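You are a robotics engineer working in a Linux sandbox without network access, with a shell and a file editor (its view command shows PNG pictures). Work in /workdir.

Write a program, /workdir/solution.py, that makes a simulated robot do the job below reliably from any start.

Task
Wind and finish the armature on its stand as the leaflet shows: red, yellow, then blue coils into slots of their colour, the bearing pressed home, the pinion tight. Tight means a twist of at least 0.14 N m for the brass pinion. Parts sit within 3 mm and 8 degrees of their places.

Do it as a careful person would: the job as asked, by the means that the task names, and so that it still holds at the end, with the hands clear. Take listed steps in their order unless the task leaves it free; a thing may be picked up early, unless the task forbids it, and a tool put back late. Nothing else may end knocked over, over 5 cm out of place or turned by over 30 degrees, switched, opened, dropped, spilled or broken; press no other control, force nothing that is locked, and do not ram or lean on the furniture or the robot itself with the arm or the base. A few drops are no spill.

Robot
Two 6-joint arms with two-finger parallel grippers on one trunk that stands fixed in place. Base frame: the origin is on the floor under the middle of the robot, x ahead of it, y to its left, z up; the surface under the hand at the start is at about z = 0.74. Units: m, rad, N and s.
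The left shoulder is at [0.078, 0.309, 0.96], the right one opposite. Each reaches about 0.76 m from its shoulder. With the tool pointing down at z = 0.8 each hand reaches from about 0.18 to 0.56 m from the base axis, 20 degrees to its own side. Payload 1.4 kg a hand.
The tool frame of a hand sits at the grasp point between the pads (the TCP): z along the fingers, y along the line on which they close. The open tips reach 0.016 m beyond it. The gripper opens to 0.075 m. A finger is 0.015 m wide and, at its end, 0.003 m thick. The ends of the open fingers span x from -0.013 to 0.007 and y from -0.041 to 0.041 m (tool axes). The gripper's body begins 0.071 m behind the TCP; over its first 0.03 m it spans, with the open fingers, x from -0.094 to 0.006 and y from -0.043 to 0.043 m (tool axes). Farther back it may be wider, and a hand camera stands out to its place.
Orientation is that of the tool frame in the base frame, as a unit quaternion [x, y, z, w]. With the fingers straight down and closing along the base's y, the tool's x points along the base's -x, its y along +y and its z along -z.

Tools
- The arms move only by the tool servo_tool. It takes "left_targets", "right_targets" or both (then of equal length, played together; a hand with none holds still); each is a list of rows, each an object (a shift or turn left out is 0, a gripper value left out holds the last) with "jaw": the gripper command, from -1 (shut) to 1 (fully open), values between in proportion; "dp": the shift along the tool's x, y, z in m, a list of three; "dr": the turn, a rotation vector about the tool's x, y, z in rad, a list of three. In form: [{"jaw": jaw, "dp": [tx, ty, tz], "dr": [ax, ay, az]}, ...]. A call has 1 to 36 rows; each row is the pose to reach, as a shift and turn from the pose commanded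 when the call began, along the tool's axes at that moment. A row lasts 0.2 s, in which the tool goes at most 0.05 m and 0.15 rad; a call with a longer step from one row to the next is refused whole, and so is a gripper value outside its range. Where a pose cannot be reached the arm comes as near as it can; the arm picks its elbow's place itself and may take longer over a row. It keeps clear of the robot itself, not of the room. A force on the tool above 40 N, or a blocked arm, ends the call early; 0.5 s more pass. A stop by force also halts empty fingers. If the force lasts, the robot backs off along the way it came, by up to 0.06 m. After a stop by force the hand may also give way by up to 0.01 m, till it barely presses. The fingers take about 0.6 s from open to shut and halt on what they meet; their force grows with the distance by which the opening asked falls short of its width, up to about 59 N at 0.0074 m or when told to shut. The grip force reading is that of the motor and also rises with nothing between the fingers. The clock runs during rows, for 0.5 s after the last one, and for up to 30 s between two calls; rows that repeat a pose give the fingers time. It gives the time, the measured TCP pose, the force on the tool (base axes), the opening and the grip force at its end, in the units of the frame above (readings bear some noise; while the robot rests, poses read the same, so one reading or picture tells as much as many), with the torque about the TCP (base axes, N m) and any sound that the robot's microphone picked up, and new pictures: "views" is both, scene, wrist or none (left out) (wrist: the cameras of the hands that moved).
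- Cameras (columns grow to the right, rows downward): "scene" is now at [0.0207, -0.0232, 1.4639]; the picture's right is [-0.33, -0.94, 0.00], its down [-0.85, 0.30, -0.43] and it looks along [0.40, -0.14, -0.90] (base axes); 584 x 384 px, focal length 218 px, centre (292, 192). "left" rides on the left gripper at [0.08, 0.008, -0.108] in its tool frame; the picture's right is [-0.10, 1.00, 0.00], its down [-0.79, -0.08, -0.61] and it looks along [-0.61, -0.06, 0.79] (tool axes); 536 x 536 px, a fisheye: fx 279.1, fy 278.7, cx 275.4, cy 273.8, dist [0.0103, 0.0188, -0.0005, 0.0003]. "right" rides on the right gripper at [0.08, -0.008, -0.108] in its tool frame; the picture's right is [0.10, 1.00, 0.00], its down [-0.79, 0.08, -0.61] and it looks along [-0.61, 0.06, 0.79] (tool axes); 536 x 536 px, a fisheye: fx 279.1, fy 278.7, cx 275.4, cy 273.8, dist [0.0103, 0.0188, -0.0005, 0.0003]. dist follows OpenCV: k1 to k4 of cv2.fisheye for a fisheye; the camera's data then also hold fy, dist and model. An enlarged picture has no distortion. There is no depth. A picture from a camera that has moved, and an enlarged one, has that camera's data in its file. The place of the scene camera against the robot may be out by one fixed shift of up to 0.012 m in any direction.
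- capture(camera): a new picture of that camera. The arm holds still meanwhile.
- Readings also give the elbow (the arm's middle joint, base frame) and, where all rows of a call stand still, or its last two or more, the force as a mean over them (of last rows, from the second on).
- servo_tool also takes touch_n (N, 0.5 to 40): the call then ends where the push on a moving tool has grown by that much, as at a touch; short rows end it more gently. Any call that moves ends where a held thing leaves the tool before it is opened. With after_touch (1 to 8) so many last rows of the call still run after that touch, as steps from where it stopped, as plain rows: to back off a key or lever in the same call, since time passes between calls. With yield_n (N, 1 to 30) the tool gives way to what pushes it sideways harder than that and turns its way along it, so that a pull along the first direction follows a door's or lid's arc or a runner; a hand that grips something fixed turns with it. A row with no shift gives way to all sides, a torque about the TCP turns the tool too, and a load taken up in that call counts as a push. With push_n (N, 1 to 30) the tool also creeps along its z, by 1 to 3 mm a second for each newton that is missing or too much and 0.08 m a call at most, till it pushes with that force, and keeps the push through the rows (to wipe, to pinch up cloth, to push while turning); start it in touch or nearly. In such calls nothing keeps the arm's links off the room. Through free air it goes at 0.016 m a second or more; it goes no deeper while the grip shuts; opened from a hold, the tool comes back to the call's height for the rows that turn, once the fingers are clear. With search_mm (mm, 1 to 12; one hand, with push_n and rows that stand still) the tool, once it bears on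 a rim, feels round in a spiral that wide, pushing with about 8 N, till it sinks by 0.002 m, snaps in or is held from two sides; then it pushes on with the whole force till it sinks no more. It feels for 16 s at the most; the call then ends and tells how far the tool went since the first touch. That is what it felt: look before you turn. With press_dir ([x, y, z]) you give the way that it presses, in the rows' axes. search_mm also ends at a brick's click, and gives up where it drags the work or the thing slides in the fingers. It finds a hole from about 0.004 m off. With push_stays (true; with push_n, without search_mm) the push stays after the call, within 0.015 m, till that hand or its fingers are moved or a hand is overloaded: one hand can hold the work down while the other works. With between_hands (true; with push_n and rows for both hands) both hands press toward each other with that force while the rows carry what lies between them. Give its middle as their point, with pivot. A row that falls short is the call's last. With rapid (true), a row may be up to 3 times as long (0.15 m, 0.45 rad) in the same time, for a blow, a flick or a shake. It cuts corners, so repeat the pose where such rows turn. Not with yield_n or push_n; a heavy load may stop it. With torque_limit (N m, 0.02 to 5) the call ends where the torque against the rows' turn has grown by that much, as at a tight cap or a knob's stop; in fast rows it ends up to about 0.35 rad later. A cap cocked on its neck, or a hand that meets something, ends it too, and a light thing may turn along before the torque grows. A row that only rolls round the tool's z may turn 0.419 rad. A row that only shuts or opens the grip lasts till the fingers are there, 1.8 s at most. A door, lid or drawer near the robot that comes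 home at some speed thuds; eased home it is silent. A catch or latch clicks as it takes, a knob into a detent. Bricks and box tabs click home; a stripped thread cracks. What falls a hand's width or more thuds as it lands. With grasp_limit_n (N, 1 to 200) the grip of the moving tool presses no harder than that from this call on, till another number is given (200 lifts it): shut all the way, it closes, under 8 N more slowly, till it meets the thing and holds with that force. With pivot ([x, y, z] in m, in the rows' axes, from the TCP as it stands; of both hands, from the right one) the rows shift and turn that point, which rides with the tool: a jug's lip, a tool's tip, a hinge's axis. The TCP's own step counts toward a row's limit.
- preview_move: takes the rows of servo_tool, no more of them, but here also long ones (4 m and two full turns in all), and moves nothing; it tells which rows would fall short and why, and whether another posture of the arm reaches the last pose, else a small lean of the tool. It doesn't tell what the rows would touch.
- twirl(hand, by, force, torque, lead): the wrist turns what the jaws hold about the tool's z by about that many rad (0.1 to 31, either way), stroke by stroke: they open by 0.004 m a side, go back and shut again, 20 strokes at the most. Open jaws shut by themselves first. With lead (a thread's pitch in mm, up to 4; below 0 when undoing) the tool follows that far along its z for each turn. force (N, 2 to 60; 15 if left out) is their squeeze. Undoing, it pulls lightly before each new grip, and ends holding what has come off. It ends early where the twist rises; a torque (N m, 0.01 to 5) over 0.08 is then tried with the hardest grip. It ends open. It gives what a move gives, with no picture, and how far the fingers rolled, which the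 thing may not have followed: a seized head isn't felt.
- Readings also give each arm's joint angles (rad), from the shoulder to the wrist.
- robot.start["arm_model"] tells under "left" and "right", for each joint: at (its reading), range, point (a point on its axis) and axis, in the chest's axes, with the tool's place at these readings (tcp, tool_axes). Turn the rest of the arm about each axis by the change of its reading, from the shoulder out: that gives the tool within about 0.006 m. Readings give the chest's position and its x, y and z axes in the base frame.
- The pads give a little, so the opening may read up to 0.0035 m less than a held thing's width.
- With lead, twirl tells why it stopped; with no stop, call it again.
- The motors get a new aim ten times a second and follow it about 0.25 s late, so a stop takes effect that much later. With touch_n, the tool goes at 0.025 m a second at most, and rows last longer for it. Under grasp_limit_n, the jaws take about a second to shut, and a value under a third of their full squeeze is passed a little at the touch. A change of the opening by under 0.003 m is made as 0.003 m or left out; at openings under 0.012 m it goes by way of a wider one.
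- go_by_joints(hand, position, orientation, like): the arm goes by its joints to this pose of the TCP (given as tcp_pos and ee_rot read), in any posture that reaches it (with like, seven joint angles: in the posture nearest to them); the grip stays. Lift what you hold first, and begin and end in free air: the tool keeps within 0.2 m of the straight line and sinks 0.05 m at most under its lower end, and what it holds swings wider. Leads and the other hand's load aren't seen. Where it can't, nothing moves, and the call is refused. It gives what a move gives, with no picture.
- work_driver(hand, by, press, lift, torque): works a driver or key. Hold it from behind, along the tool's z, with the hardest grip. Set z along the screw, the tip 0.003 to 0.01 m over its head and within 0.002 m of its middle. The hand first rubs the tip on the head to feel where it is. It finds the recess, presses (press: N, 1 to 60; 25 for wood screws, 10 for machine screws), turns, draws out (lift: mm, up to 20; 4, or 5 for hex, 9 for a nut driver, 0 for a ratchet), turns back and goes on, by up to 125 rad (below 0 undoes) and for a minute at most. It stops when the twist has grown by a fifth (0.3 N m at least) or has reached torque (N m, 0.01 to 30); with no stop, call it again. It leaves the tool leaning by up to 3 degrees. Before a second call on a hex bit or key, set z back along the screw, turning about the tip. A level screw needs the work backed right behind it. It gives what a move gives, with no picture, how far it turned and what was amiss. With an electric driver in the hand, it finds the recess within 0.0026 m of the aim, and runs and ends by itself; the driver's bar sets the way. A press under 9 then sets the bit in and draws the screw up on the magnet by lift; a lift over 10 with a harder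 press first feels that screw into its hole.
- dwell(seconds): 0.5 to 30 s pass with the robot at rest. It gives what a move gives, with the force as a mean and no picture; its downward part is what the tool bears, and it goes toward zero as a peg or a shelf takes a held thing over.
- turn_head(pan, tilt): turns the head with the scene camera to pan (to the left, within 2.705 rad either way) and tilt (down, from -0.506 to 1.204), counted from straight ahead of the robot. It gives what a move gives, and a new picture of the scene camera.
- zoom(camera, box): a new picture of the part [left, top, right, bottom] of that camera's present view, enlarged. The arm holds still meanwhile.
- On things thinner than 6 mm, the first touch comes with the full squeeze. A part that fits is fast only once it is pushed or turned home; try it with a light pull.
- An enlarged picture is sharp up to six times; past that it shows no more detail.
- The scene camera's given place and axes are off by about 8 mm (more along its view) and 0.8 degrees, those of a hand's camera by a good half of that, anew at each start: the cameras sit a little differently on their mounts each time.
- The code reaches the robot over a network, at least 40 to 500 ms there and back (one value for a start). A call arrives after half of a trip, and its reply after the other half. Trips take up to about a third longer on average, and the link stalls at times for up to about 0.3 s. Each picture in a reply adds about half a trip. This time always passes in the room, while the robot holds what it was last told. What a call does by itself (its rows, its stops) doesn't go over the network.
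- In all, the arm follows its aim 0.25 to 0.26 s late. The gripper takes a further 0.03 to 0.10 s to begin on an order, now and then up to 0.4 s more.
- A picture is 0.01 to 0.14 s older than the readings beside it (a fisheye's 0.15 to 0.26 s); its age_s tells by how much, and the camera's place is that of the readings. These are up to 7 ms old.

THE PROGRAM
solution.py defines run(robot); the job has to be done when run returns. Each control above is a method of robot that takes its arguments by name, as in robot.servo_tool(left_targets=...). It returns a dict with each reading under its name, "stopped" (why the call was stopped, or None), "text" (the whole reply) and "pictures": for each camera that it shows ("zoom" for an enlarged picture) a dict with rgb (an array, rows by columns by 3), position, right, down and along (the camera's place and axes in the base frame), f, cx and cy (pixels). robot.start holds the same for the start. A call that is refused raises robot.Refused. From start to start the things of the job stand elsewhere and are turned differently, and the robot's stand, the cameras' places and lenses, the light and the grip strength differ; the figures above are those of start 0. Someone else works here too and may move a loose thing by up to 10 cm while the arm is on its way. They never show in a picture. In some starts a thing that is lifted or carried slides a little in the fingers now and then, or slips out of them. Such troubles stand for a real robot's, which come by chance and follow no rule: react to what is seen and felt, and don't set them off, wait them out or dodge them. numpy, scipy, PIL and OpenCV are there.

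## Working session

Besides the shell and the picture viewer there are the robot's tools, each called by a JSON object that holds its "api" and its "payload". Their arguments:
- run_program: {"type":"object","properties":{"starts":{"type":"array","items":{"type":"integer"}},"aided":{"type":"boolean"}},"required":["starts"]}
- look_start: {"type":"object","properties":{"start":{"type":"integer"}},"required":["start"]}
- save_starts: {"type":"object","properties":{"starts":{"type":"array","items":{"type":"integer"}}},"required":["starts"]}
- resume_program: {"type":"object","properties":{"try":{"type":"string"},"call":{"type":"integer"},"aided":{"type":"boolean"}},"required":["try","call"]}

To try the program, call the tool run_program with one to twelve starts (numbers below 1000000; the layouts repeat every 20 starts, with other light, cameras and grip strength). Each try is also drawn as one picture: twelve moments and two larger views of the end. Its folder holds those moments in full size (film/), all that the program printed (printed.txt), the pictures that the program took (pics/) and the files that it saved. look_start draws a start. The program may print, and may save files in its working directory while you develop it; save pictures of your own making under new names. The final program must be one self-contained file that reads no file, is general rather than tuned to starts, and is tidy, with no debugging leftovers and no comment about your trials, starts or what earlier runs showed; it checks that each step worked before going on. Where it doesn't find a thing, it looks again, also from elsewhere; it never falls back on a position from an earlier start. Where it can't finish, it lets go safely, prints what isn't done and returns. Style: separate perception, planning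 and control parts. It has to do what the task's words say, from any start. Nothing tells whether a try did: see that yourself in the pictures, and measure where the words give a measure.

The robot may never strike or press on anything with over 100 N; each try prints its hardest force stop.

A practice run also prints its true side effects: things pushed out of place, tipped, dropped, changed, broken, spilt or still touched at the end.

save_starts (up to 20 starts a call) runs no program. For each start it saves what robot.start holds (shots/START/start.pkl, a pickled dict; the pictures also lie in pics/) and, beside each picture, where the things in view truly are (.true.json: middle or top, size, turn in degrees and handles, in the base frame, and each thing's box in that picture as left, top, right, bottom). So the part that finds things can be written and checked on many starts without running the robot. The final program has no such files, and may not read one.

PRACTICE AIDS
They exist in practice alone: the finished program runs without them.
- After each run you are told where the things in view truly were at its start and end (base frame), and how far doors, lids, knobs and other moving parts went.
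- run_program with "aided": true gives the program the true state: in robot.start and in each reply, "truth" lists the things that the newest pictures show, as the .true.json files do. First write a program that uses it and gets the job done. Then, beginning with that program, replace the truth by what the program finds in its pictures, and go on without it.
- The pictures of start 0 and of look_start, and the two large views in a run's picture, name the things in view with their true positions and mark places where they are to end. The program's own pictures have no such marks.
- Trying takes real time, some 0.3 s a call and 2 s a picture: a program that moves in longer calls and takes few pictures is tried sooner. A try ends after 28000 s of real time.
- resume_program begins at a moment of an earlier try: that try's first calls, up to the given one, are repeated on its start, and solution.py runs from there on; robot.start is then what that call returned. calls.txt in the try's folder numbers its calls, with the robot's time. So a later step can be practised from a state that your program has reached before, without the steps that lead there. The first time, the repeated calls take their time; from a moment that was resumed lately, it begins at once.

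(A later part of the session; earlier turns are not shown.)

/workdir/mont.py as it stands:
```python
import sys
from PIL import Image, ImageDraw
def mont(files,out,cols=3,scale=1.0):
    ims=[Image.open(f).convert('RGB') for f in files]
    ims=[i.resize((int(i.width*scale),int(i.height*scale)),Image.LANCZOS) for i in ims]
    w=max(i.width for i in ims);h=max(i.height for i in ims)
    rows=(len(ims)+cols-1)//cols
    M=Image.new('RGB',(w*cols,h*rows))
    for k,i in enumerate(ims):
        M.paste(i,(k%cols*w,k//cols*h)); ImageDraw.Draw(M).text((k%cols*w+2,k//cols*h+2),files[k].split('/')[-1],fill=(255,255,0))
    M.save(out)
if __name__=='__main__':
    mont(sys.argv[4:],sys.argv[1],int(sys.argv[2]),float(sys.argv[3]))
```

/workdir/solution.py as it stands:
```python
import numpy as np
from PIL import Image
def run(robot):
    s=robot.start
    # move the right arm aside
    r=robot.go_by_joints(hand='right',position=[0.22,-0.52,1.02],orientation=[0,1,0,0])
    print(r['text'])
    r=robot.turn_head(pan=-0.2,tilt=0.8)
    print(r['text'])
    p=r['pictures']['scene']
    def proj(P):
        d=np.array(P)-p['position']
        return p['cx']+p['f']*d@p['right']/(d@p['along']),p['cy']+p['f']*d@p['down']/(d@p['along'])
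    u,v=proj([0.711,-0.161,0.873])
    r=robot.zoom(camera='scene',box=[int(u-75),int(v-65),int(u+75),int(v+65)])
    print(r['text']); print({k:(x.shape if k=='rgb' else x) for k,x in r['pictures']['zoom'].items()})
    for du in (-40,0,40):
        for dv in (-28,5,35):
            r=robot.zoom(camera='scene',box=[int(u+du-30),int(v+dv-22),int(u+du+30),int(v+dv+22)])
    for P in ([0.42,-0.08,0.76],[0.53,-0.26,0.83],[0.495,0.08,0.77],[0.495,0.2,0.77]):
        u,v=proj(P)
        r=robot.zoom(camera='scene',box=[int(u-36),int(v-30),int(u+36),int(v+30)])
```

View /workdir/view/a.png

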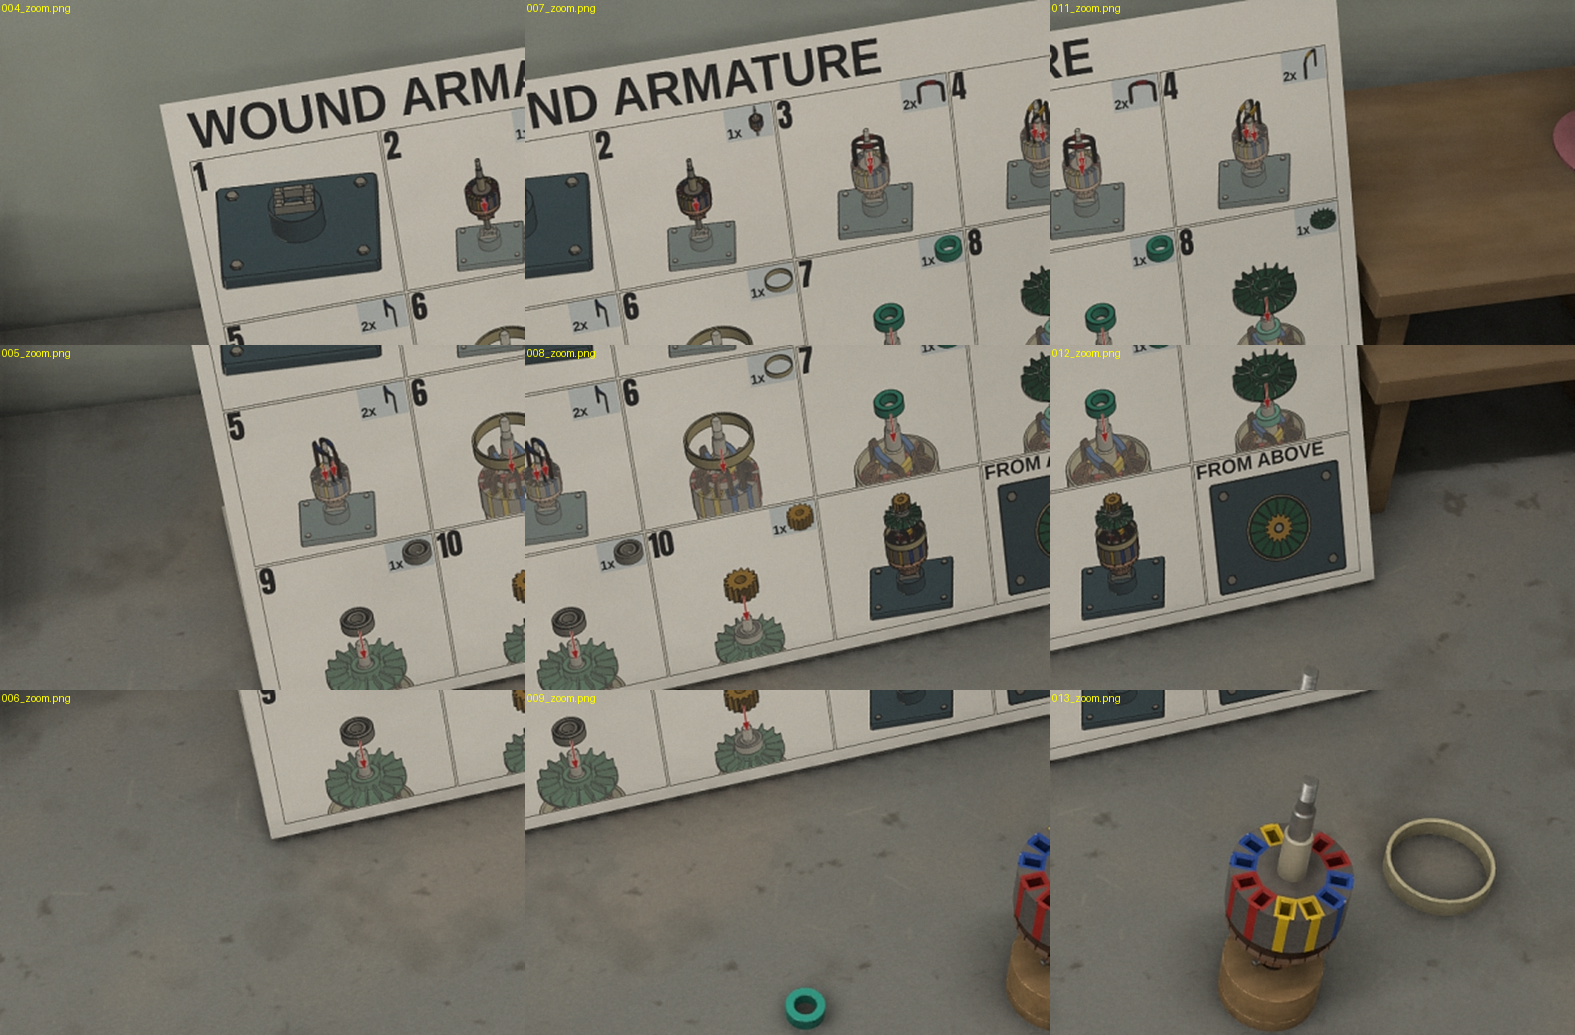

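```bash
cd /workdir; mkdir -p dev; cat > dev/base0.py <<'E'
import os, pickle, time
import numpy as np, cv2
from scipy.spatial.transform import Rotation as Rot
np.set_printoptions(precision=4,suppress=True,linewidth=200)
DOWN=np.diag([-1.,1,-1])
def rz(a): return Rot.from_rotvec([0,0,a]).as_matrix()
def ry(a): return Rot.from_rotvec([0,a,0]).as_matrix()
def att(yaw=0,tilt=0): return rz(np.radians(yaw))@ry(-np.radians(tilt))@DOWN
def project(c,P):
    d=np.asarray(P,float)-c['position']
    x,y,z=d@c['right'],d@c['down'],d@c['along']
    if c.get('model')=='fisheye':
        r=np.hypot(x,y)+1e-12; t=np.arctan2(r,z); k=c['dist']
        td=t*(1+k[0]*t**2+k[1]*t**4+k[2]*t**6+k[3]*t**8)
        return np.stack([c['cx']+c['f']*td*x/r,c['cy']+c['fy']*td*y/r],-1)
    return np.stack([c['cx']+c['f']*x/z,c['cy']+c['f']*y/z],-1)
class Bot:
    def __init__(s,robot):
        s.r=robot; s.last=robot.start; s.log=[]
    def keep(s,r,tag=''):
        if 'right_tcp_pos' in r: s.last=r
        s.log.append((tag,{k:v for k,v in r.items() if k!='pictures'},{k:{a:b for a,b in v.items() if a!='rgb'} for k,v in r.get('pictures',{}).items()}))
        return r
    def pose(s,h):
        return np.array(s.last[h+'_tcp_pos']),Rot.from_quat(s.last[h+'_ee_rot']).as_matrix()
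    def rel(s,h,dp=(0,0,0),dr=(0,0,0),jaw=None,step=0.03,rstep=0.1,hold=0,**kw):
        p,R=s.pose(h)
        dp=R.T@np.array(dp,float); dr=R.T@np.array(dr,float)
        n=int(min(36-hold,max(1,np.ceil(np.linalg.norm(dp)/step),np.ceil(np.linalg.norm(dr)/rstep))))
        rows=[dict(dp=list(dp*min(1,(i+1)/n)),dr=list(dr*min(1,(i+1)/n))) for i in range(n+hold)]
        if jaw is not None:
            for r in rows: r['jaw']=jaw
        return s.keep(s.r.servo_tool(**{h+'_targets':rows},**kw),'move')
    def go(s,h,p,R=None,n=1,**kw):
        for i in range(n):
            p0,R0=s.pose(h)
            r=s.rel(h,np.array(p)-p0,(0,0,0) if R is None else Rot.from_matrix(R@R0.T).as_rotvec(),**kw)
        p0,R0=s.pose(h)
        print(h,'go',np.array(p),'err',(p0-p)*1e3,'' if R is None else np.degrees(Rot.from_matrix(R0@R.T).as_rotvec()),r['stopped'],s.last[h+'_force'])
        return r
    def cap(s,h):
        return s.keep(s.r.capture(camera=h),'cap')['pictures'][h]
    def zoom(s,h,uv,half):
        return s.keep(s.r.zoom(camera=h,box=[int(uv[0]-half),int(uv[1]-half),int(uv[0]+half),int(uv[1]+half)]),'zoom')['pictures']['zoom']
    def save(s):
        pickle.dump(s.log,open('log.pkl','wb'))
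E
cat > dev/e1.py <<'E'
def run(robot):
    print(os.getcwd(), os.listdir('.'), os.cpu_count())
    b=Bot(robot)
    t=time.time()
    b.go('right',[0.40,-0.08,0.84],att(0,0),n=2)
    print(time.time()-t)
    c=b.cap('right'); print(time.time()-t)
    z=b.zoom('right',project(c,[0.44,-0.09,0.77]),90); print(time.time()-t)
    print({k:(x.shape if k=='rgb' else x) for k,x in z.items()})
    print(b.log[-1][1])
    z=b.zoom('right',project(c,[0.44,-0.09,0.77]),45)
    b.go('right',[0.40,-0.26,0.84],att(0,40),n=1)
    b.go('right',[0.47,-0.26,0.83],att(0,45),n=2)
    c=b.cap('right')
    b.zoom('right',project(c,[0.53,-0.26,0.83]),130)
    b.zoom('right',project(c,[0.53,-0.26,0.80]),50)
    b.zoom('right',project(c,[0.53,-0.26,0.88]),50)
    b.go('right',[0.42,-0.26,0.96],att(0,0),n=1)
    b.go('right',[0.54,-0.26,0.95],att(0,0),n=2)
    c=b.cap('right')
    b.zoom('right',project(c,[0.53,-0.26,0.85]),60)
    b.go('left',[0.40,0.33,0.92],att(-45,20),n=1)
    b.go('left',[0.495,0.30,0.83],att(-80,30),n=2)
    c=b.cap('left')
    b.zoom('left',project(c,[0.495,0.248,0.78]),70)
    b.go('left',[0.47,0.18,0.86],att(0,0),n=2)
    c=b.cap('left')
    b.zoom('left',project(c,[0.495,0.22,0.78]),70)
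    b.zoom('left',project(c,[0.495,0.14,0.78]),70)
    b.save()
E
cat dev/base0.py dev/e1.py > solution.py
```

```text
(no output)
```

{"api": "run_program", "payload": {"starts": [0]}}

```text
start 0: the program ran to its end; ended at 36 s after 27 calls; force stops 0; side effects: none; picture: runs/004_start0/film.png
truly, at the start (base frame, m): unwound core middle [0.53, -0.26, 0.828], turned -70.0 degrees; red sleeved coil middle [0.495, 0.038, 0.768], turned 0.0 degrees; red sleeved coil middle [0.495, 0.08, 0.768], turned 0.0 degrees; yellow sleeved coil middle [0.495, 0.122, 0.772], turned 0.0 degrees; yellow sleeved coil middle [0.495, 0.164, 0.772], turned 0.0 degrees; blue sleeved coil middle [0.495, 0.206, 0.776], turned 0.0 degrees; blue sleeved coil middle [0.495, 0.248, 0.776], turned 0.0 degrees; binding band middle [0.587, -0.376, 0.746], turned -82.0 degrees; shaft collar middle [0.541, -0.127, 0.744], turned -74.0 degrees; cooling fan middle [0.365, -0.255, 0.745], turned -73.0 degrees; ball bearing middle [0.405, -0.44, 0.744], turned -118.0 degrees; brass pinion middle [0.394, -0.352, 0.749], turned -117.0 degrees
truly, at the end (base frame, m): unwound core middle [0.53, -0.26, 0.828], turned -70.0 degrees; red sleeved coil middle [0.495, 0.038, 0.768], turned 0.0 degrees; red sleeved coil middle [0.495, 0.08, 0.768], turned 0.0 degrees; yellow sleeved coil middle [0.495, 0.122, 0.772], turned 0.0 degrees; yellow sleeved coil middle [0.495, 0.164, 0.772], turned 0.0 degrees; blue sleeved coil middle [0.495, 0.206, 0.776], turned 0.0 degrees; blue sleeved coil middle [0.495, 0.248, 0.776], turned 0.0 degrees; binding band middle [0.587, -0.376, 0.746], turned -82.0 degrees; shaft collar middle [0.541, -0.127, 0.744], turned -74.0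 degrees; cooling fan middle [0.365, -0.255, 0.745], turned -73.0 degrees; ball bearing middle [0.405, -0.44, 0.744], turned -118.0 degrees; brass pinion middle [0.394, -0.352, 0.749], turned -117.0 degrees; leaflet middle [0.801, -0.17, 0.873], turned -84.0 degrees; large white wire reel middle [0.885, 0.32, 0.905], turned -40.0 degrees
/workdir/runs/004_start0 ['.link', 'solution.py', 'printed.txt', 'pics'] 2
right go [ 0.4  -0.08  0.84] err [1.5 0.5 3.6] [ 0.4584 -0.1146  0.2292] None [-6.9, -4.8, 0.5]
1.2170403003692627
2.4083425998687744
3.4709556102752686
{'position': array([ 0.3226, -0.0877,  0.9503]), 'right': array([-0.0962,  0.9954,  0.0081]), 'down': array([0.7814, 0.0704, 0.6201]), 'along': array([ 0.6166,  0.0659, -0.7845]), 'f': 752.4, 'cx': 332.7, 'cy': 349.7, 'age_s': 0.181, 'rgb': (536, 536, 3)}
{'stopped': None, 'text': '2.70 times; it has an f, cx and cy of its own', '2.70 times; it has an f, cx and cy of its own': ''}
right go [ 0.4  -0.26  0.84] err [ -1.6   7.  -15.7] [-0.8999  1.7171 -1.5466] None [5.9, 3.0, -2.4]
right go [ 0.47 -0.26  0.83] err [1.6 1.8 1. ] [ 0.0363 -0.7952  0.5113] None [-7.5, 0.6, 1.2]
right go [ 0.42 -0.26  0.96] err [18.2 -1.3  2.7] [-0.2293 -4.9292  1.0317] None [-7.8, 0.2, -2.7]
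right go [ 0.54 -0.26  0.95] err [-67.7  -0.7   5.7] [-0.3438 -0.9167  0.5729] None [-11.8, 0.7, -4.5]
left go [0.4  0.33 0.92] err [-3.6  4.8  7.8] [1.0083 0.4209 2.034 ] None [-0.9, 1.8, 2.1]
left go [0.495 0.3   0.83 ] err [ 2.6 -3.   2.2] [-0.198  -0.7196 -1.3299] None [-7.8, -1.5, -0.6]
left go [0.47 0.18 0.86] err [-0.8 -0.7  0. ] [-0.1146  0.3438  0.4584] None [-9.3, 2.1, -2.0]
```

```bash
cd /workdir; P=runs/004_start0/pics; ls $P/*.png; F=$(ls $P/*.png | tail -n +4); python3 mont.py view/a.png 3 1 $(echo "$F" | head -6);  python3 mont.py view/b.png 3 1 $(echo "$F" | tail -n +7)
```

```text
runs/004_start0/pics/000_left.png
runs/004_start0/pics/000_right.png
runs/004_start0/pics/000_scene.png
runs/004_start0/pics/003_right.png
runs/004_start0/pics/004_zoom.png
runs/004_start0/pics/005_zoom.png
runs/004_start0/pics/011_right.png
runs/004_start0/pics/012_zoom.png
runs/004_start0/pics/013_zoom.png
runs/004_start0/pics/014_zoom.png
runs/004_start0/pics/019_right.png
runs/004_start0/pics/020_zoom.png
runs/004_start0/pics/025_left.png
runs/004_start0/pics/026_zoom.png
runs/004_start0/pics/030_left.png
runs/004_start0/pics/031_zoom.png
runs/004_start0/pics/032_zoom.png
```

View /workdir/view/a.png

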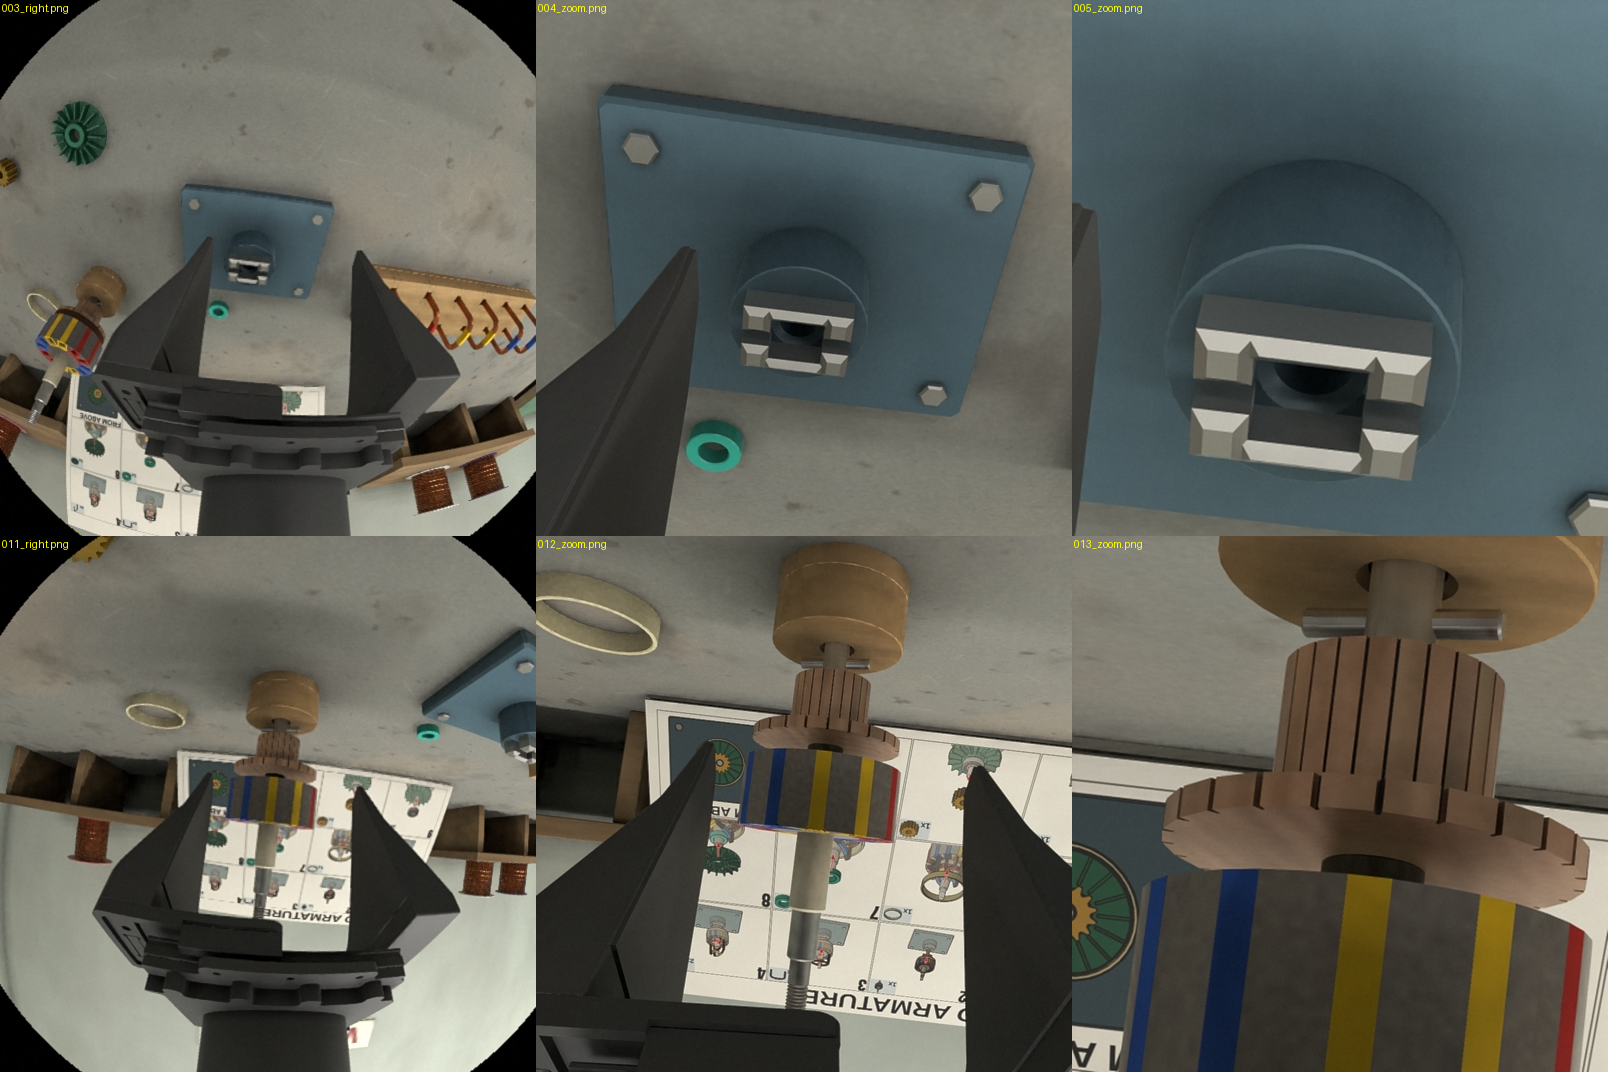

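View /workdir/view/b.png

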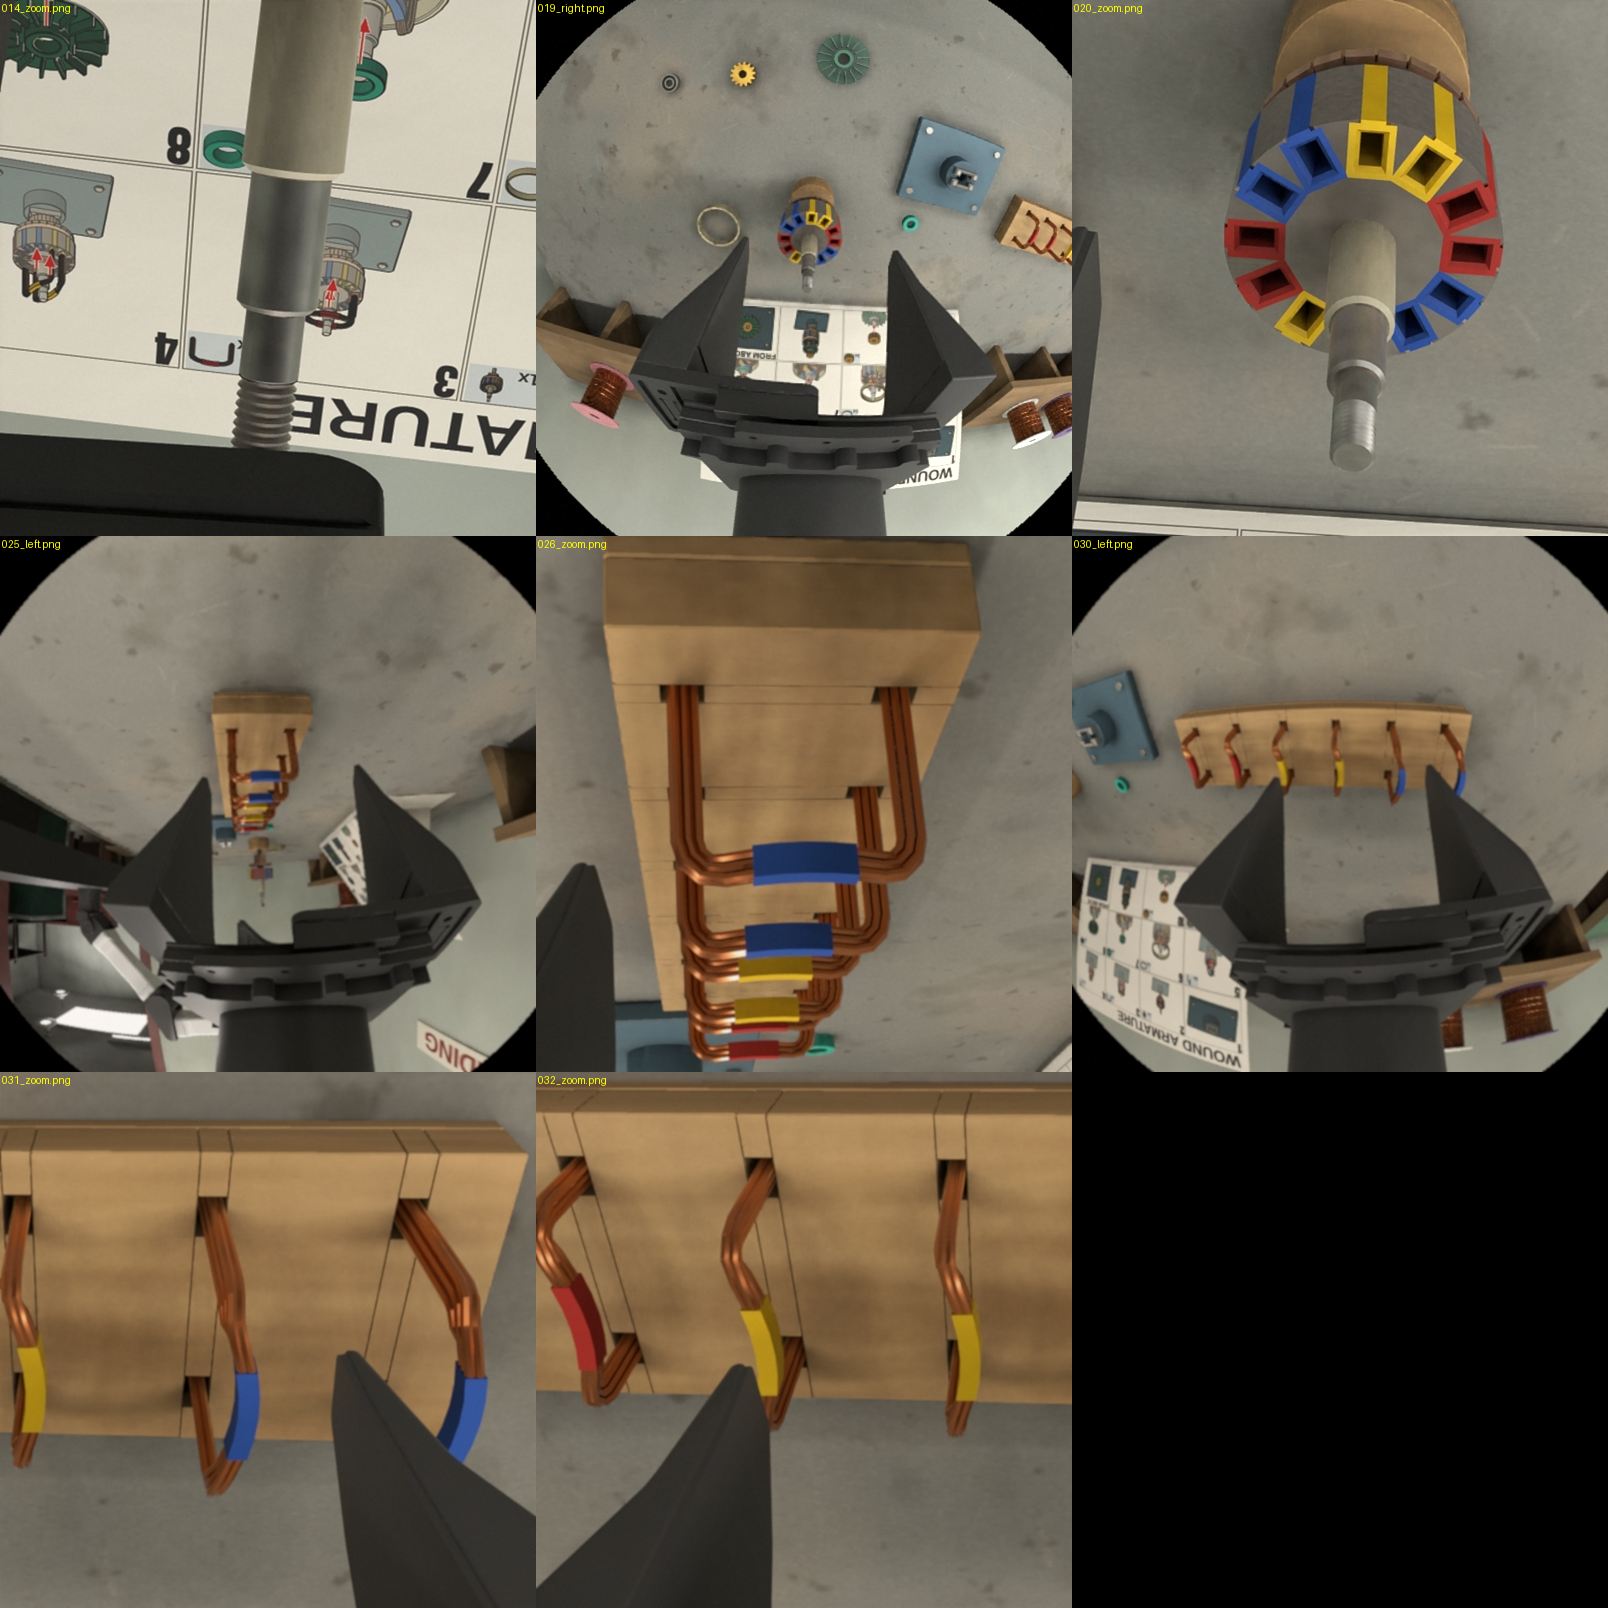

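```bash
cd /workdir; cat > dev/kin0.py <<'E'
import numpy as np
from scipy.spatial.transform import Rotation as Rot
J=[0,1,3,4,5,6]
class Kin:
    def __init__(s,start,h):
        m=start['arm_model'][h]; c=np.array(start['chest position'])
        s.at=np.array(m['at'])[J]; s.rng=np.array(m['range'])[J]; s.pt=np.array(m['point'])[J]+c
        s.ax=np.array(m['axis'])[J]; s.ax/=np.linalg.norm(s.ax,axis=1)[:,None]
        s.tcp=np.array(m['tcp'])+c; s.R=Rot.from_matrix(np.array(m['tool_axes']).T).as_matrix()
    def fk(s,q,jac=False):
        R=np.eye(3);t=np.zeros(3);A=[];P=[]
        for a,p,d in zip(s.ax,s.pt,q-s.at):
            A.append(R@a);P.append(R@p+t)
            Q=Rot.from_rotvec(a*d).as_matrix(); t=t+R@(p-Q@p); R=R@Q
        p=R@s.tcp+t; R=R@s.R
        if not jac: return p,R
        A=np.array(A);P=np.array(P)
        return p,R,np.vstack([np.cross(A,p-P).T,A.T])
    def ik(s,p,R,q=None,clip=False):
        q=np.array(s.at if q is None else q,float)
        for i in range(60):
            p0,R0,Jc=s.fk(q,True)
            e=np.r_[p-p0,Rot.from_matrix(R@R0.T).as_rotvec()]
            if np.abs(e).max()<1e-6: break
            d=np.linalg.solve(Jc.T@Jc+1e-6*np.eye(6),Jc.T@e); q=q+d*min(1,0.4/np.abs(d).max())
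            if clip: q=np.clip(q,s.rng[:,0],s.rng[:,1])
        return q,np.abs(e).max()
    def margin(s,q): return np.minimum(q-s.rng[:,0],s.rng[:,1]-q)
E
python3 - <<'E'
import pickle,sys,json
sys.path.insert(0,'dev')
from base0 import *; from kin0 import *
st=pickle.load(open('shots/0/start.pkl','rb'))
log=pickle.load(open('runs/004_start0/log.pkl','rb'))
for h in ('right','left'):
    K=Kin(st,h)
    for tag,r,_ in log:
        if tag=='move':
            p,R=K.fk(np.array(r[h+'_joint angles'])[J])
            print(h,r[h+'_joint angles'],(p-r[h+'_tcp_pos'])*1e3,np.degrees(Rot.from_matrix(R@Rot.from_quat(r[h+'_ee_rot']).as_matrix().T).as_rotvec()))
c=json.load(open('runs/003_start0/pics/014_zoom.json')); c={k:np.array(v) for k,v in c.items()}
for uv in [(278,120),(465,88),(302,260),(500,225)]:
    u,v=np.array(uv)/1.2
    d=c['along']+c['right']*(u-c['cx'])/c['f']+c['down']*(v-c['cy'])/c['f']
    print(c['position']+d*(0.752-c['position'][2])/d[2])
E
```

```text
right [0.511, 0.73, 0.0, 1.374, 1.065, 1.555, 0.504] [-0.3444  0.0929  0.1429] [ 0.0267 -0.0228  0.0442]
right [0.518, 0.752, 0.0, 1.335, 1.049, 1.566, 0.515] [ 0.195   0.0293 -0.0699] [-0.0629 -0.03   -0.057 ]
right [0.188, 0.129, 0.0, 2.482, -0.126, 1.716, 0.161] [ 0.2949 -0.0133  0.1901] [ 0.0421 -0.0953 -0.0634]
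right [0.127, 0.25, 0.0, 2.346, -0.267, 1.669, 0.093] [ 0.0507 -0.2481 -0.0811] [-0.0174 -0.0475 -0.1085]
right [0.127, 0.3, 0.0, 2.316, -0.271, 1.655, 0.082] [0.156  0.2392 0.1101] [-0.0378 -0.0464  0.0321]
right [0.098, 0.524, 0.0, 1.22, 1.314, 1.583, 0.079] [-0.0461 -0.125  -0.5197] [-0.0484  0.0947  0.0244]
right [0.091, 0.777, 0.0, 0.85, 1.491, 1.581, 0.079] [ 0.0176 -0.2823  0.0516] [-0.1266 -0.0239 -0.0086]
right [0.089, 0.789, 0.0, 0.82, 1.518, 1.578, 0.079] [-0.0409 -0.2819 -0.1683] [-0.0005  0.0473 -0.0034]
right [0.089, 0.791, 0.0, 0.819, 1.518, 1.578, 0.079] [-0.2605  0.0342 -0.65  ] [-0.0056  0.1044 -0.0034]
right [0.087, 0.791, 0.0, 0.819, 1.518, 1.578, 0.079] [-0.2832 -0.5908 -0.65  ] [-0.0055  0.1044 -0.118 ]
right [0.087, 0.791, 0.0, 0.817, 1.518, 1.578, 0.079] [ 0.196  -0.5577 -0.1366] [ 0.0037 -0.0094 -0.0034]
right [0.087, 0.792, 0.0, 0.817, 1.518, 1.578, 0.079] [-0.0087 -0.2581 -0.4312] [-0.0013  0.0477 -0.0035]
right [0.087, 0.792, 0.0, 0.815, 1.518, 1.578, 0.079] [ 0.2701 -0.1251 -0.0174] [ 0.0087 -0.0665 -0.0034]
left [-0.49, 0.115, 0.0, 1.754, 1.299, 1.583, -0.478] [-0.0094  0.2142  0.0614] [ 0.0252 -0.0446  0.1025]
left [-0.489, 0.115, 0.0, 1.754, 1.299, 1.583, -0.478] [ 0.1309 -0.0018  0.0614] [ 0.0252 -0.0446  0.0452]
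left [-0.489, 0.115, 0.0, 1.754, 1.299, 1.583, -0.478] [0.1309 0.0982 0.0614] [ 0.0252 -0.0446  0.0452]
left [-0.49, 0.115, 0.0, 1.754, 1.299, 1.583, -0.478] [-0.0094  0.2142  0.0614] [ 0.0252 -0.0446  0.1025]
left [-0.49, 0.115, 0.0, 1.754, 1.299, 1.583, -0.478] [-0.0094  0.2142  0.0614] [ 0.0252 -0.0446  0.1025]
left [-0.49, 0.115, 0.0, 1.754, 1.299, 1.583, -0.478] [-0.0094  0.2142  0.0614] [ 0.0252 -0.0446  0.1025]
left [-0.49, 0.115, 0.0, 1.754, 1.299, 1.583, -0.478] [-0.0094  0.2142  0.0614] [ 0.0252 -0.0446  0.1025]
left [-0.49, 0.115, 0.0, 1.754, 1.299, 1.583, -0.478] [-0.0094  0.2142  0.0614] [ 0.0252 -0.0446  0.1025]
left [-0.129, 0.173, 0.0, 1.831, 0.916, 1.321, -0.853] [ 0.1145 -0.2315 -0.0338] [-0.0569  0.0039 -0.0495]
left [-0.098, 0.705, 0.0, 1.491, 0.881, 1.051, -1.478] [-0.415  -0.0749 -0.2656] [ 0.0599  0.0763 -0.0635]
left [-0.098, 0.707, 0.0, 1.464, 0.929, 1.042, -1.51] [-0.4009 -0.2072 -0.1205] [-0.0741  0.0548 -0.0535]
left [0.255, 0.838, 0.0, 1.107, 1.185, 1.529, 0.218] [-0.2126 -0.1259 -0.5593] [ 0.0394  0.0384 -0.0745]
left [0.258, 0.859, 0.0, 1.08, 1.206, 1.567, 0.265] [0.3484 0.0146 0.0109] [-0.0425 -0.0885 -0.0592]
[ 0.4914 -0.0559  0.752 ]
[ 0.4907 -0.1522  0.752 ]
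[ 0.4153 -0.0553  0.752 ]
[ 0.4141 -0.1511  0.752 ]
```

```bash
cd /workdir; python3 - <<'E'
import pickle,sys,json
sys.path.insert(0,'dev')
from base0 import *; from kin0 import *
st=pickle.load(open('shots/0/start.pkl','rb'))
def mintilt(K,p,yaw,sh):
    a=np.arctan2(p[1]-sh,p[0]-0.06)
    for t in range(0,70,2):
        for dirn in ([0]):
            R=att(yaw,t)
            q0=np.array([K.ax[0][2]*a,0.7,1.2,1.0,1.57,np.clip(a-np.radians(yaw),-2,2)*-K.ax[5][2]])
            q,e=K.ik(np.array(p),R,q0)
            if e<1e-4 and K.margin(q).min()>0.04: return t
    return -1
yaws=list(range(-135,151,15))
for h,sh in (('right',-0.3),('left',0.3)):
    K=Kin(st,h)
    for xy in ([0.45,-0.10],[0.53,-0.26],[0.495,0.038],[0.495,0.248]):
        if h=='left' and xy[1]<-0.2: continue
        print(h,xy); print('      ',' '.join('%4d'%y for y in yaws))
        for z in ((0.85,0.88,0.90,0.92,0.94,0.96) if xy[1]<0 else (0.78,0.82)):
            print('%.2f  '%z,' '.join('%4d'%mintilt(K,xy+[z],y,sh) for y in yaws))
K=Kin(st,'right')
for xy in ([0.637,-0.397],[0.625,-0.439],[0.633,-0.351],[0.565,-0.095],[0.304,-0.099]):
    print(xy)
    for z in (0.755,0.80): print('%.2f  '%z,' '.join('%4d'%mintilt(K,xy+[z],y,-.3) for y in yaws))
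E
```

```text
right [0.45, -0.1]
       -135 -120 -105  -90  -75  -60  -45  -30  -15    0   15   30   45   60   75   90  105  120  135  150
0.85     -1   -1   -1    0    0    0    0    0    0    0    0    0    0    0    0    0    0    0    0   -1
0.88     -1   -1   -1    0    0    0    0    0    0    0    0    0    0    0    0    0    0    0    0   -1
0.90     -1   -1   -1    0    0    0    0    0    0    0    0    0    0    0    0    0    0    0    0   -1
0.92     -1   -1   -1    0    0    0    0    0    0    0    2    2    2    0    0    0    0    0    0   -1
0.94     -1   -1   -1    0    0    0    0    2    2    4    4    4    4    4    2    0    0    0    0   -1
0.96     -1   -1   -1    0    0    2    6    6    6    6    6    6    6    6    6    6    6    0    0   -1
right [0.53, -0.26]
       -135 -120 -105  -90  -75  -60  -45  -30  -15    0   15   30   45   60   75   90  105  120  135  150
0.85     -1   -1    0    0    0    0    0    0    0    0    0    0    0    0    0    0    0    0   -1   -1
0.88     -1   -1    0    0    0    0    0    2    2    4    4    2    2    0    0    0    0    0   -1   -1
0.90     -1   -1    0    0    0    0    4    4    4    6    6    4    4    2    0    0    0    0   -1   -1
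0.92     -1   -1    0    0    2    6    6    6    8    8    8    8    6    6    6    0    0    0   -1   -1
0.94     -1   -1    0   -1   18   12   10   10   10   10   10   10   10   10   12   -1   -1    0   -1   -1
0.96     -1   -1   -1   -1   -1   18   14   12   12   12   12   12   14   14   20   -1   -1   -1   -1   -1
right [0.495, 0.038]
       -135 -120 -105  -90  -75  -60  -45  -30  -15    0   15   30   45   60   75   90  105  120  135  150
0.78     -1   -1   -1   -1   -1   -1   -1   24   18   16   16   16   16   16   16   18   24   -1   -1   -1
0.82     -1   -1   -1   -1   -1   -1   -1   28   22   18   18   18   18   18   18   22   28   -1   -1   -1
right [0.495, 0.248]
       -135 -120 -105  -90  -75  -60  -45  -30  -15    0   15   30   45   60   75   90  105  120  135  150
0.78     -1   -1   -1   -1   -1   -1   -1   -1   -1   -1   66   58   54   54   58   68   -1   -1   -1   -1
0.82     -1   -1   -1   -1   -1   -1   -1   -1   -1   -1   66   58   54   54   58   68   -1   -1   -1   -1
left [0.45, -0.1]
       -135 -120 -105  -90  -75  -60  -45  -30  -15    0   15   30   45   60   75   90  105  120  135  150
0.85     -1   -1   30   24   22   20   20   20   22   24   32   -1   -1   -1   -1   -1   -1   -1   -1   -1
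0.88     -1   -1   34   28   24   22   22   24   24   28   36   -1   -1   -1   -1   -1   -1   -1   -1   -1
0.90     -1   -1   38   30   26   24   24   24   26   30   38   -1   -1   -1   -1   -1   -1   -1   -1   -1
0.92     -1   -1   40   32   28   26   26   26   28   32   42   -1   -1   -1   -1   -1   -1   -1   -1   -1
0.94     -1   -1   44   34   30   28   28   28   30   34   46   -1   -1   -1   -1   -1   -1   -1   -1   -1
0.96     -1   -1   48   38   32   30   30   30   32   38   50   -1   -1   -1   -1   -1   -1   -1   -1   -1
left [0.495, 0.038]
       -135 -120 -105  -90  -75  -60  -45  -30  -15    0   15   30   45   60   75   90  105  120  135  150
0.78      0    0    0    0    4    4    6    6    6    4    4    0    0    0    0   -1   -1   -1   -1   -1
0.82      0    0    0    4    6    6    8    8    6    6    6    2    0    0    0   -1   -1   -1   -1   -1
left [0.495, 0.248]
       -135 -120 -105  -90  -75  -60  -45  -30  -15    0   15   30   45   60   75   90  105  120  135  150
0.78     -1    0    0    0    0    0    0    0    0    0    0    0    0    0    0    0    0   -1   -1   -1
0.82     -1    0    0    0    0    0    0    0    0    0    0    0    0    0    0    0    0   -1   -1   -1
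[0.637, -0.397]
0.76     -1   -1   -1   -1   44   30   26   24   24   24   24   26   32   60   -1   -1   -1   -1   -1   -1
0.80     -1   -1   -1   -1   48   32   28   26   24   24   26   28   34   62   -1   -1   -1   -1   -1   -1
[0.625, -0.439]
0.76     -1   -1   -1   -1   36   28   24   22   22   22   24   26   34   -1   -1   -1   -1   -1   -1   -1
0.80     -1   -1   -1   -1   38   30   26   24   24   24   26   28   36   -1   -1   -1   -1   -1   -1   -1
[0.633, -0.351]
0.76     -1   -1   -1   -1   48   28   24   22   22   20   22   22   26   36   -1   -1   -1   -1   -1   -1
0.80     -1   -1   -1   -1   52   30   26   24   22   22   22   24   28   40   -1   -1   -1   -1   -1   -1
[0.565, -0.095]
0.76     -1   -1   -1    0   -1   -1   18   16   14   14   14   14   14   14   16   18   -1   -1    0   -1
0.80     -1   -1   -1   -1   -1   -1   22   18   16   16   16   16   16   16   18   22   -1   -1    0   -1
[0.304, -0.099]
0.76     -1   -1   -1   -1    0    0    0    0    0    0    0    0    0    0    0    0    0    0    0    0
0.80     -1   -1   -1   -1    0    0    0    0    0    0    0    0    0    0    0    0    0    0    0    0
```

```bash
cd /workdir; cat > dev/enum1.py <<'E'
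import pickle,sys,json
sys.path.insert(0,'dev')
from base0 import *; from kin0 import *
st=pickle.load(open('shots/0/start.pkl','rb'))
def marg(K,p,R,sh):
    a=np.arctan2(p[1]-sh,p[0]-0.06)
    best=-9
    for q6 in (-1.5,0,1.5):
        q0=np.array([K.ax[0][2]*a,0.7,1.2,1.0,1.57,q6])
        q,e=K.ik(np.array(p),R,q0)
        q[5]=(q[5]+np.pi)%(2*np.pi)-np.pi
        if e<1e-4: best=max(best,K.margin(q).min()); break
    return best
tilts=list(range(-50,61,10))
def ok(m): return '%4d'%np.degrees(m) if m>0 else '   .'
for h,sh in (('right',-0.3),('left',0.3)):
    K=Kin(st,h)
    print(h,'stand');print('      ',' '.join('%4d'%t for t in tilts))
    for yaw in range(-180,180,30):
        print('%5d '%yaw,' '.join(ok(min(marg(K,[0.45,-0.10,z],att(yaw,t),sh) for z in (0.86,0.90))) for t in tilts))
    for y in (0.038,0.08,0.122,0.164,0.206,0.248):
        print(h,'rack',y)
        for yaw in (-90,0,90,180):
            print('%5d '%yaw,' '.join(ok(min(marg(K,[0.495,y,z],att(yaw,t),sh) for z in (0.79,0.83))) for t in tilts))
E
python3 dev/enum1.py
```

```text
right stand
        -50  -40  -30  -20  -10    0   10   20   30   40   50   60
 -180     .    .    .    .    .    .    .    .    .    .    .    .
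 -150     .    .    .    .    .    .    .    .    .    .    .    .
 -120     .    .    .    .    .    .    .    .    .    .    .    .
  -90    17   16   14   12    9    6    2    .    .    .    .    .
  -60     .    .    .    .    .   16   16   16   15   12    7    .
  -30     .    .    .    .    .   12   21   30   38   46   42   32
    0     .    .    .    .    .    8   25   39   54   61   51   42
   30     .    .    .    .    .    6   26   42   59   57   46   36
   60     .    .    .    .    .    8   24   38   52   63   53   45
   90     .    .    .    .    3   12   20   28   34   40   40   29
  120     7   12   15   16   17   17   15   13   10    5    .    .
  150     8    9    7    6    3    0    .    .    .    .    .    .
right rack 0.038
  -90     .    .    .    .    .    .    .    .    .    .    .    .
    0     .    .    .    .    .    .    .   23   45   61   55   48
   90     .    .    .    .    .    .    .    .   34   49   45   37
  180     .    .    .    .    .    .    .    .    .    .    .    .
right rack 0.08
  -90     .    .    .    .    .    .    .    .    .    .    .    .
    0     .    .    .    .    .    .    .    .   33   54   52   46
   90     .    .    .    .    .    .    .    .   17   45   47   39
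  180     .    .    .    .    .    .    .    .    .    .    .    .
right rack 0.122
  -90     .    .    .    .    .    .    .    .    .    .    .    .
    0     .    .    .    .    .    .    .    .    .   31   51   43
   90     .    .    .    .    .    .    .    .    .   27   50   42
  180     .    .    .    .    .    .    .    .    .    .    .    .
right rack 0.164
  -90     .    .    .    .    .    .    .    .    .    .    .    .
    0     .    .    .    .    .    .    .    .    .    .   17   42
   90     .    .    .    .    .    .    .    .    .    .   32   45
  180     .    .    .    .    .    .    .    .    .    .    .    .
right rack 0.206
  -90     .    .    .    .    .    .    .    .    .    .    .    .
    0     .    .    .    .    .    .    .    .    .    .    .    .
   90     .    .    .    .    .    .    .    .    .    .    .   34
  180     .    .    .    .    .    .    .    .    .    .    .    .
right rack 0.248
  -90     .    .    .    .    .    .    .    .    .    .    .    .
    0     .    .    .    .    .    .    .    .    .    .    .    .
   90     .    .    .    .    .    .    .    .    .    .    .    .
  180     .    .    .    .    .    .    .    .    .    .    .    .
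left stand
        -50  -40  -30  -20  -10    0   10   20   30   40   50   60
 -180     .    .    .    .    .    .    .    .    .    .    .    .
 -150     .    .    .    .    .    .    .    .    .    .    .    .
 -120     .    .    .    .    .    .    .    .    .    .    .    .
  -90     .    .    .    .    .    .    .    .   21   42   50   43
  -60     .    .    .    .    .    .    .    .   39   60   74   68
  -30     .    .    .    .    .    .    .    .   38   60   73   68
    0     .    .    .    .    .    .    .    .   19   40   49   41
   30     .    .    .    .    .    .    .    .    .    .    .    .
   60     .    .    .    .    .    .    .    .    .    .    .    .
   90     .    .    .    .    .    .    .    .    .    .    .    .
  120     .    .    .    .    .    .    .    .    .    .    .    .
  150     .    .    .    .    .    .    .    .    .    .    .    .
left rack 0.038
  -90     .    .    .    .    .    .   17   30   40   49   42   32
    0     .    .    .    .    .    .   20   41   57   65   59   54
   90     7    7    7    6    4    1    .    .    .    .    .    .
  180     .    .    .    .    .    .    .    .    .    .    .    .
left rack 0.08
  -90     .    .    .    .    .   13   24   32   40   48   40   30
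    0     .    .    .    .    .    .   28   46   62   68   60   52
   90    15   14   13   11    8    5    2    .    .    .    .    .
  180     .    .    .    .    .    .    .    .    .    .    .    .
left rack 0.122
  -90     .    .    .    .   10   20   27   34   39   45   39   28
    0     .    .    .    .    .   12   33   50   66   64   54   46
   90    23   21   19   16   14   10    7    2    .    .    .    .
  180     .    .    .    .    .    .    .    .    .    .    .    .
left rack 0.164
  -90     .    .    .    9   17   24   30   34   38   38   35   28
    0     .    .    .    .    .   17   36   53   69   58   49   41
   90    32   28   25   22   19   16   12    7    2    .    .    .
  180     .    .    .    .    .    .    .    .    .    .    .    .
left rack 0.206
  -90     .    .    9   17   22   27   31   33   35   31   26   20
    0     .    .    .    .    .   20   38   55   66   55   45   37
   90    34   35   32   28   25   21   17   13    7    1    .    .
  180     .    .    .    .    .    .    .    .    .    .    .    .
left rack 0.248
  -90     0   10   17   22   26   29   31   32   29   24   18   10
    0     .    .    .    .    .   22   39   56   64   52   42   35
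   90    25   29   31   32   30   26   22   18   13    7    .    .
  180     .    .    .    .    .    .    .    .    .    .    .    .
```

```bash
cd /workdir; cat > dev/e2.py <<'E'
def run(robot):
    b=Bot(robot)
    def shot(h,tag,P,half):
        c=camof(b,h)
        z=b.zoom(h,project(c,P),half); b.log[-1]=(tag,)+b.log[-1][1:]
        cv2.imwrite(tag+'.png',z['rgb'][...,::-1]); pickle.dump(z,open(tag+'.pkl','wb'))
    def camof(b,h):
        c0=robot.start['pictures'][h]; p0=np.array(robot.start[h+'_tcp_pos']);R0=Rot.from_quat(robot.start[h+'_ee_rot']).as_matrix()
        p,R=b.pose(h); Q=R@R0.T
        c=dict(c0); c['position']=p+Q@(c0['position']-p0)
        for k in ('right','down','along'): c[k]=Q@c0[k]
        return c
    S=[0.45,-0.10,0.765]
    for i,(p,y,t) in enumerate([([0.42,-0.10,0.85],0,0),([0.45,-0.13,0.85],90,5),([0.47,-0.09,0.87],30,0),([0.40,-0.13,0.82],30,35)]):
        b.go('right',p,att(y,t),n=2); shot('right','stand%d'%i,S,110)
        shot('right','sock%d'%i,[0.45,-0.10,0.775],45)
    for nm,P in (('collar',[0.541,-0.127,0.745]),('fan',[0.365,-0.255,0.745]),('pinion',[0.394,-0.352,0.75]),('bearing',[0.405,-0.44,0.745]),('band',[0.587,-0.376,0.746])):
        P=np.array(P); far=np.hypot(P[0]-0.06,P[1]+0.3)>0.49
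        b.go('right',[0.40,b.pose('right')[0][1],0.87],att(0,10))
        b.go('right',[0.40,P[1],0.87],att(0,10))
        for i,(d,t) in enumerate([([-0.015,0,0.04],18 if far else 0),([-0.04,0,0.035],30)]+([] if far else [([0.07,0,0.04],8)])):
            b.go('right',P+d,att(0,t),n=2); shot('right','%s%d'%(nm,i),P,75 if nm in('fan','band') else 45)
    b.go('right',[0.42,-0.37,0.9],att(0,10))
    b.go('right',[0.44,-0.26,0.93],att(0,10))
    b.go('right',[0.47,-0.26,0.935],att(0,2),n=2); shot('right','core0',[0.53,-0.26,0.85],75)
    b.go('right',[0.48,-0.30,0.935],att(50,8),n=2); shot('right','core1',[0.53,-0.26,0.85],75)
    b.go('right',[0.48,-0.26,0.885],att(0,25),n=2); shot('right','core2',[0.53,-0.26,0.85],110)
    b.go('right',[0.44,-0.26,0.87],att(0,45),n=2); shot('right','core3',[0.53,-0.26,0.84],110); shot('right','core4',[0.53,-0.26,0.88],50); shot('right','core5',[0.53,-0.26,0.80],50)
    b.go('right',[0.40,-0.12,0.93],att(0,20),n=2)
    b.go('left',[0.40,0.12,0.93],att(-90,40),n=2)
    c=b.cap('left'); c=b.cap('right')
    b.go('right',[0.40,-0.12,0.90],att(90,45),n=2)
    b.go('left',[0.42,0.06,0.88],att(0,0),n=2)
    c=b.cap('right'); shot('right','hand0',[0.40,0.06,0.92],150)
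    b.save()
E
cat dev/base0.py dev/e2.py > solution.py
```

```text
(no output)
```

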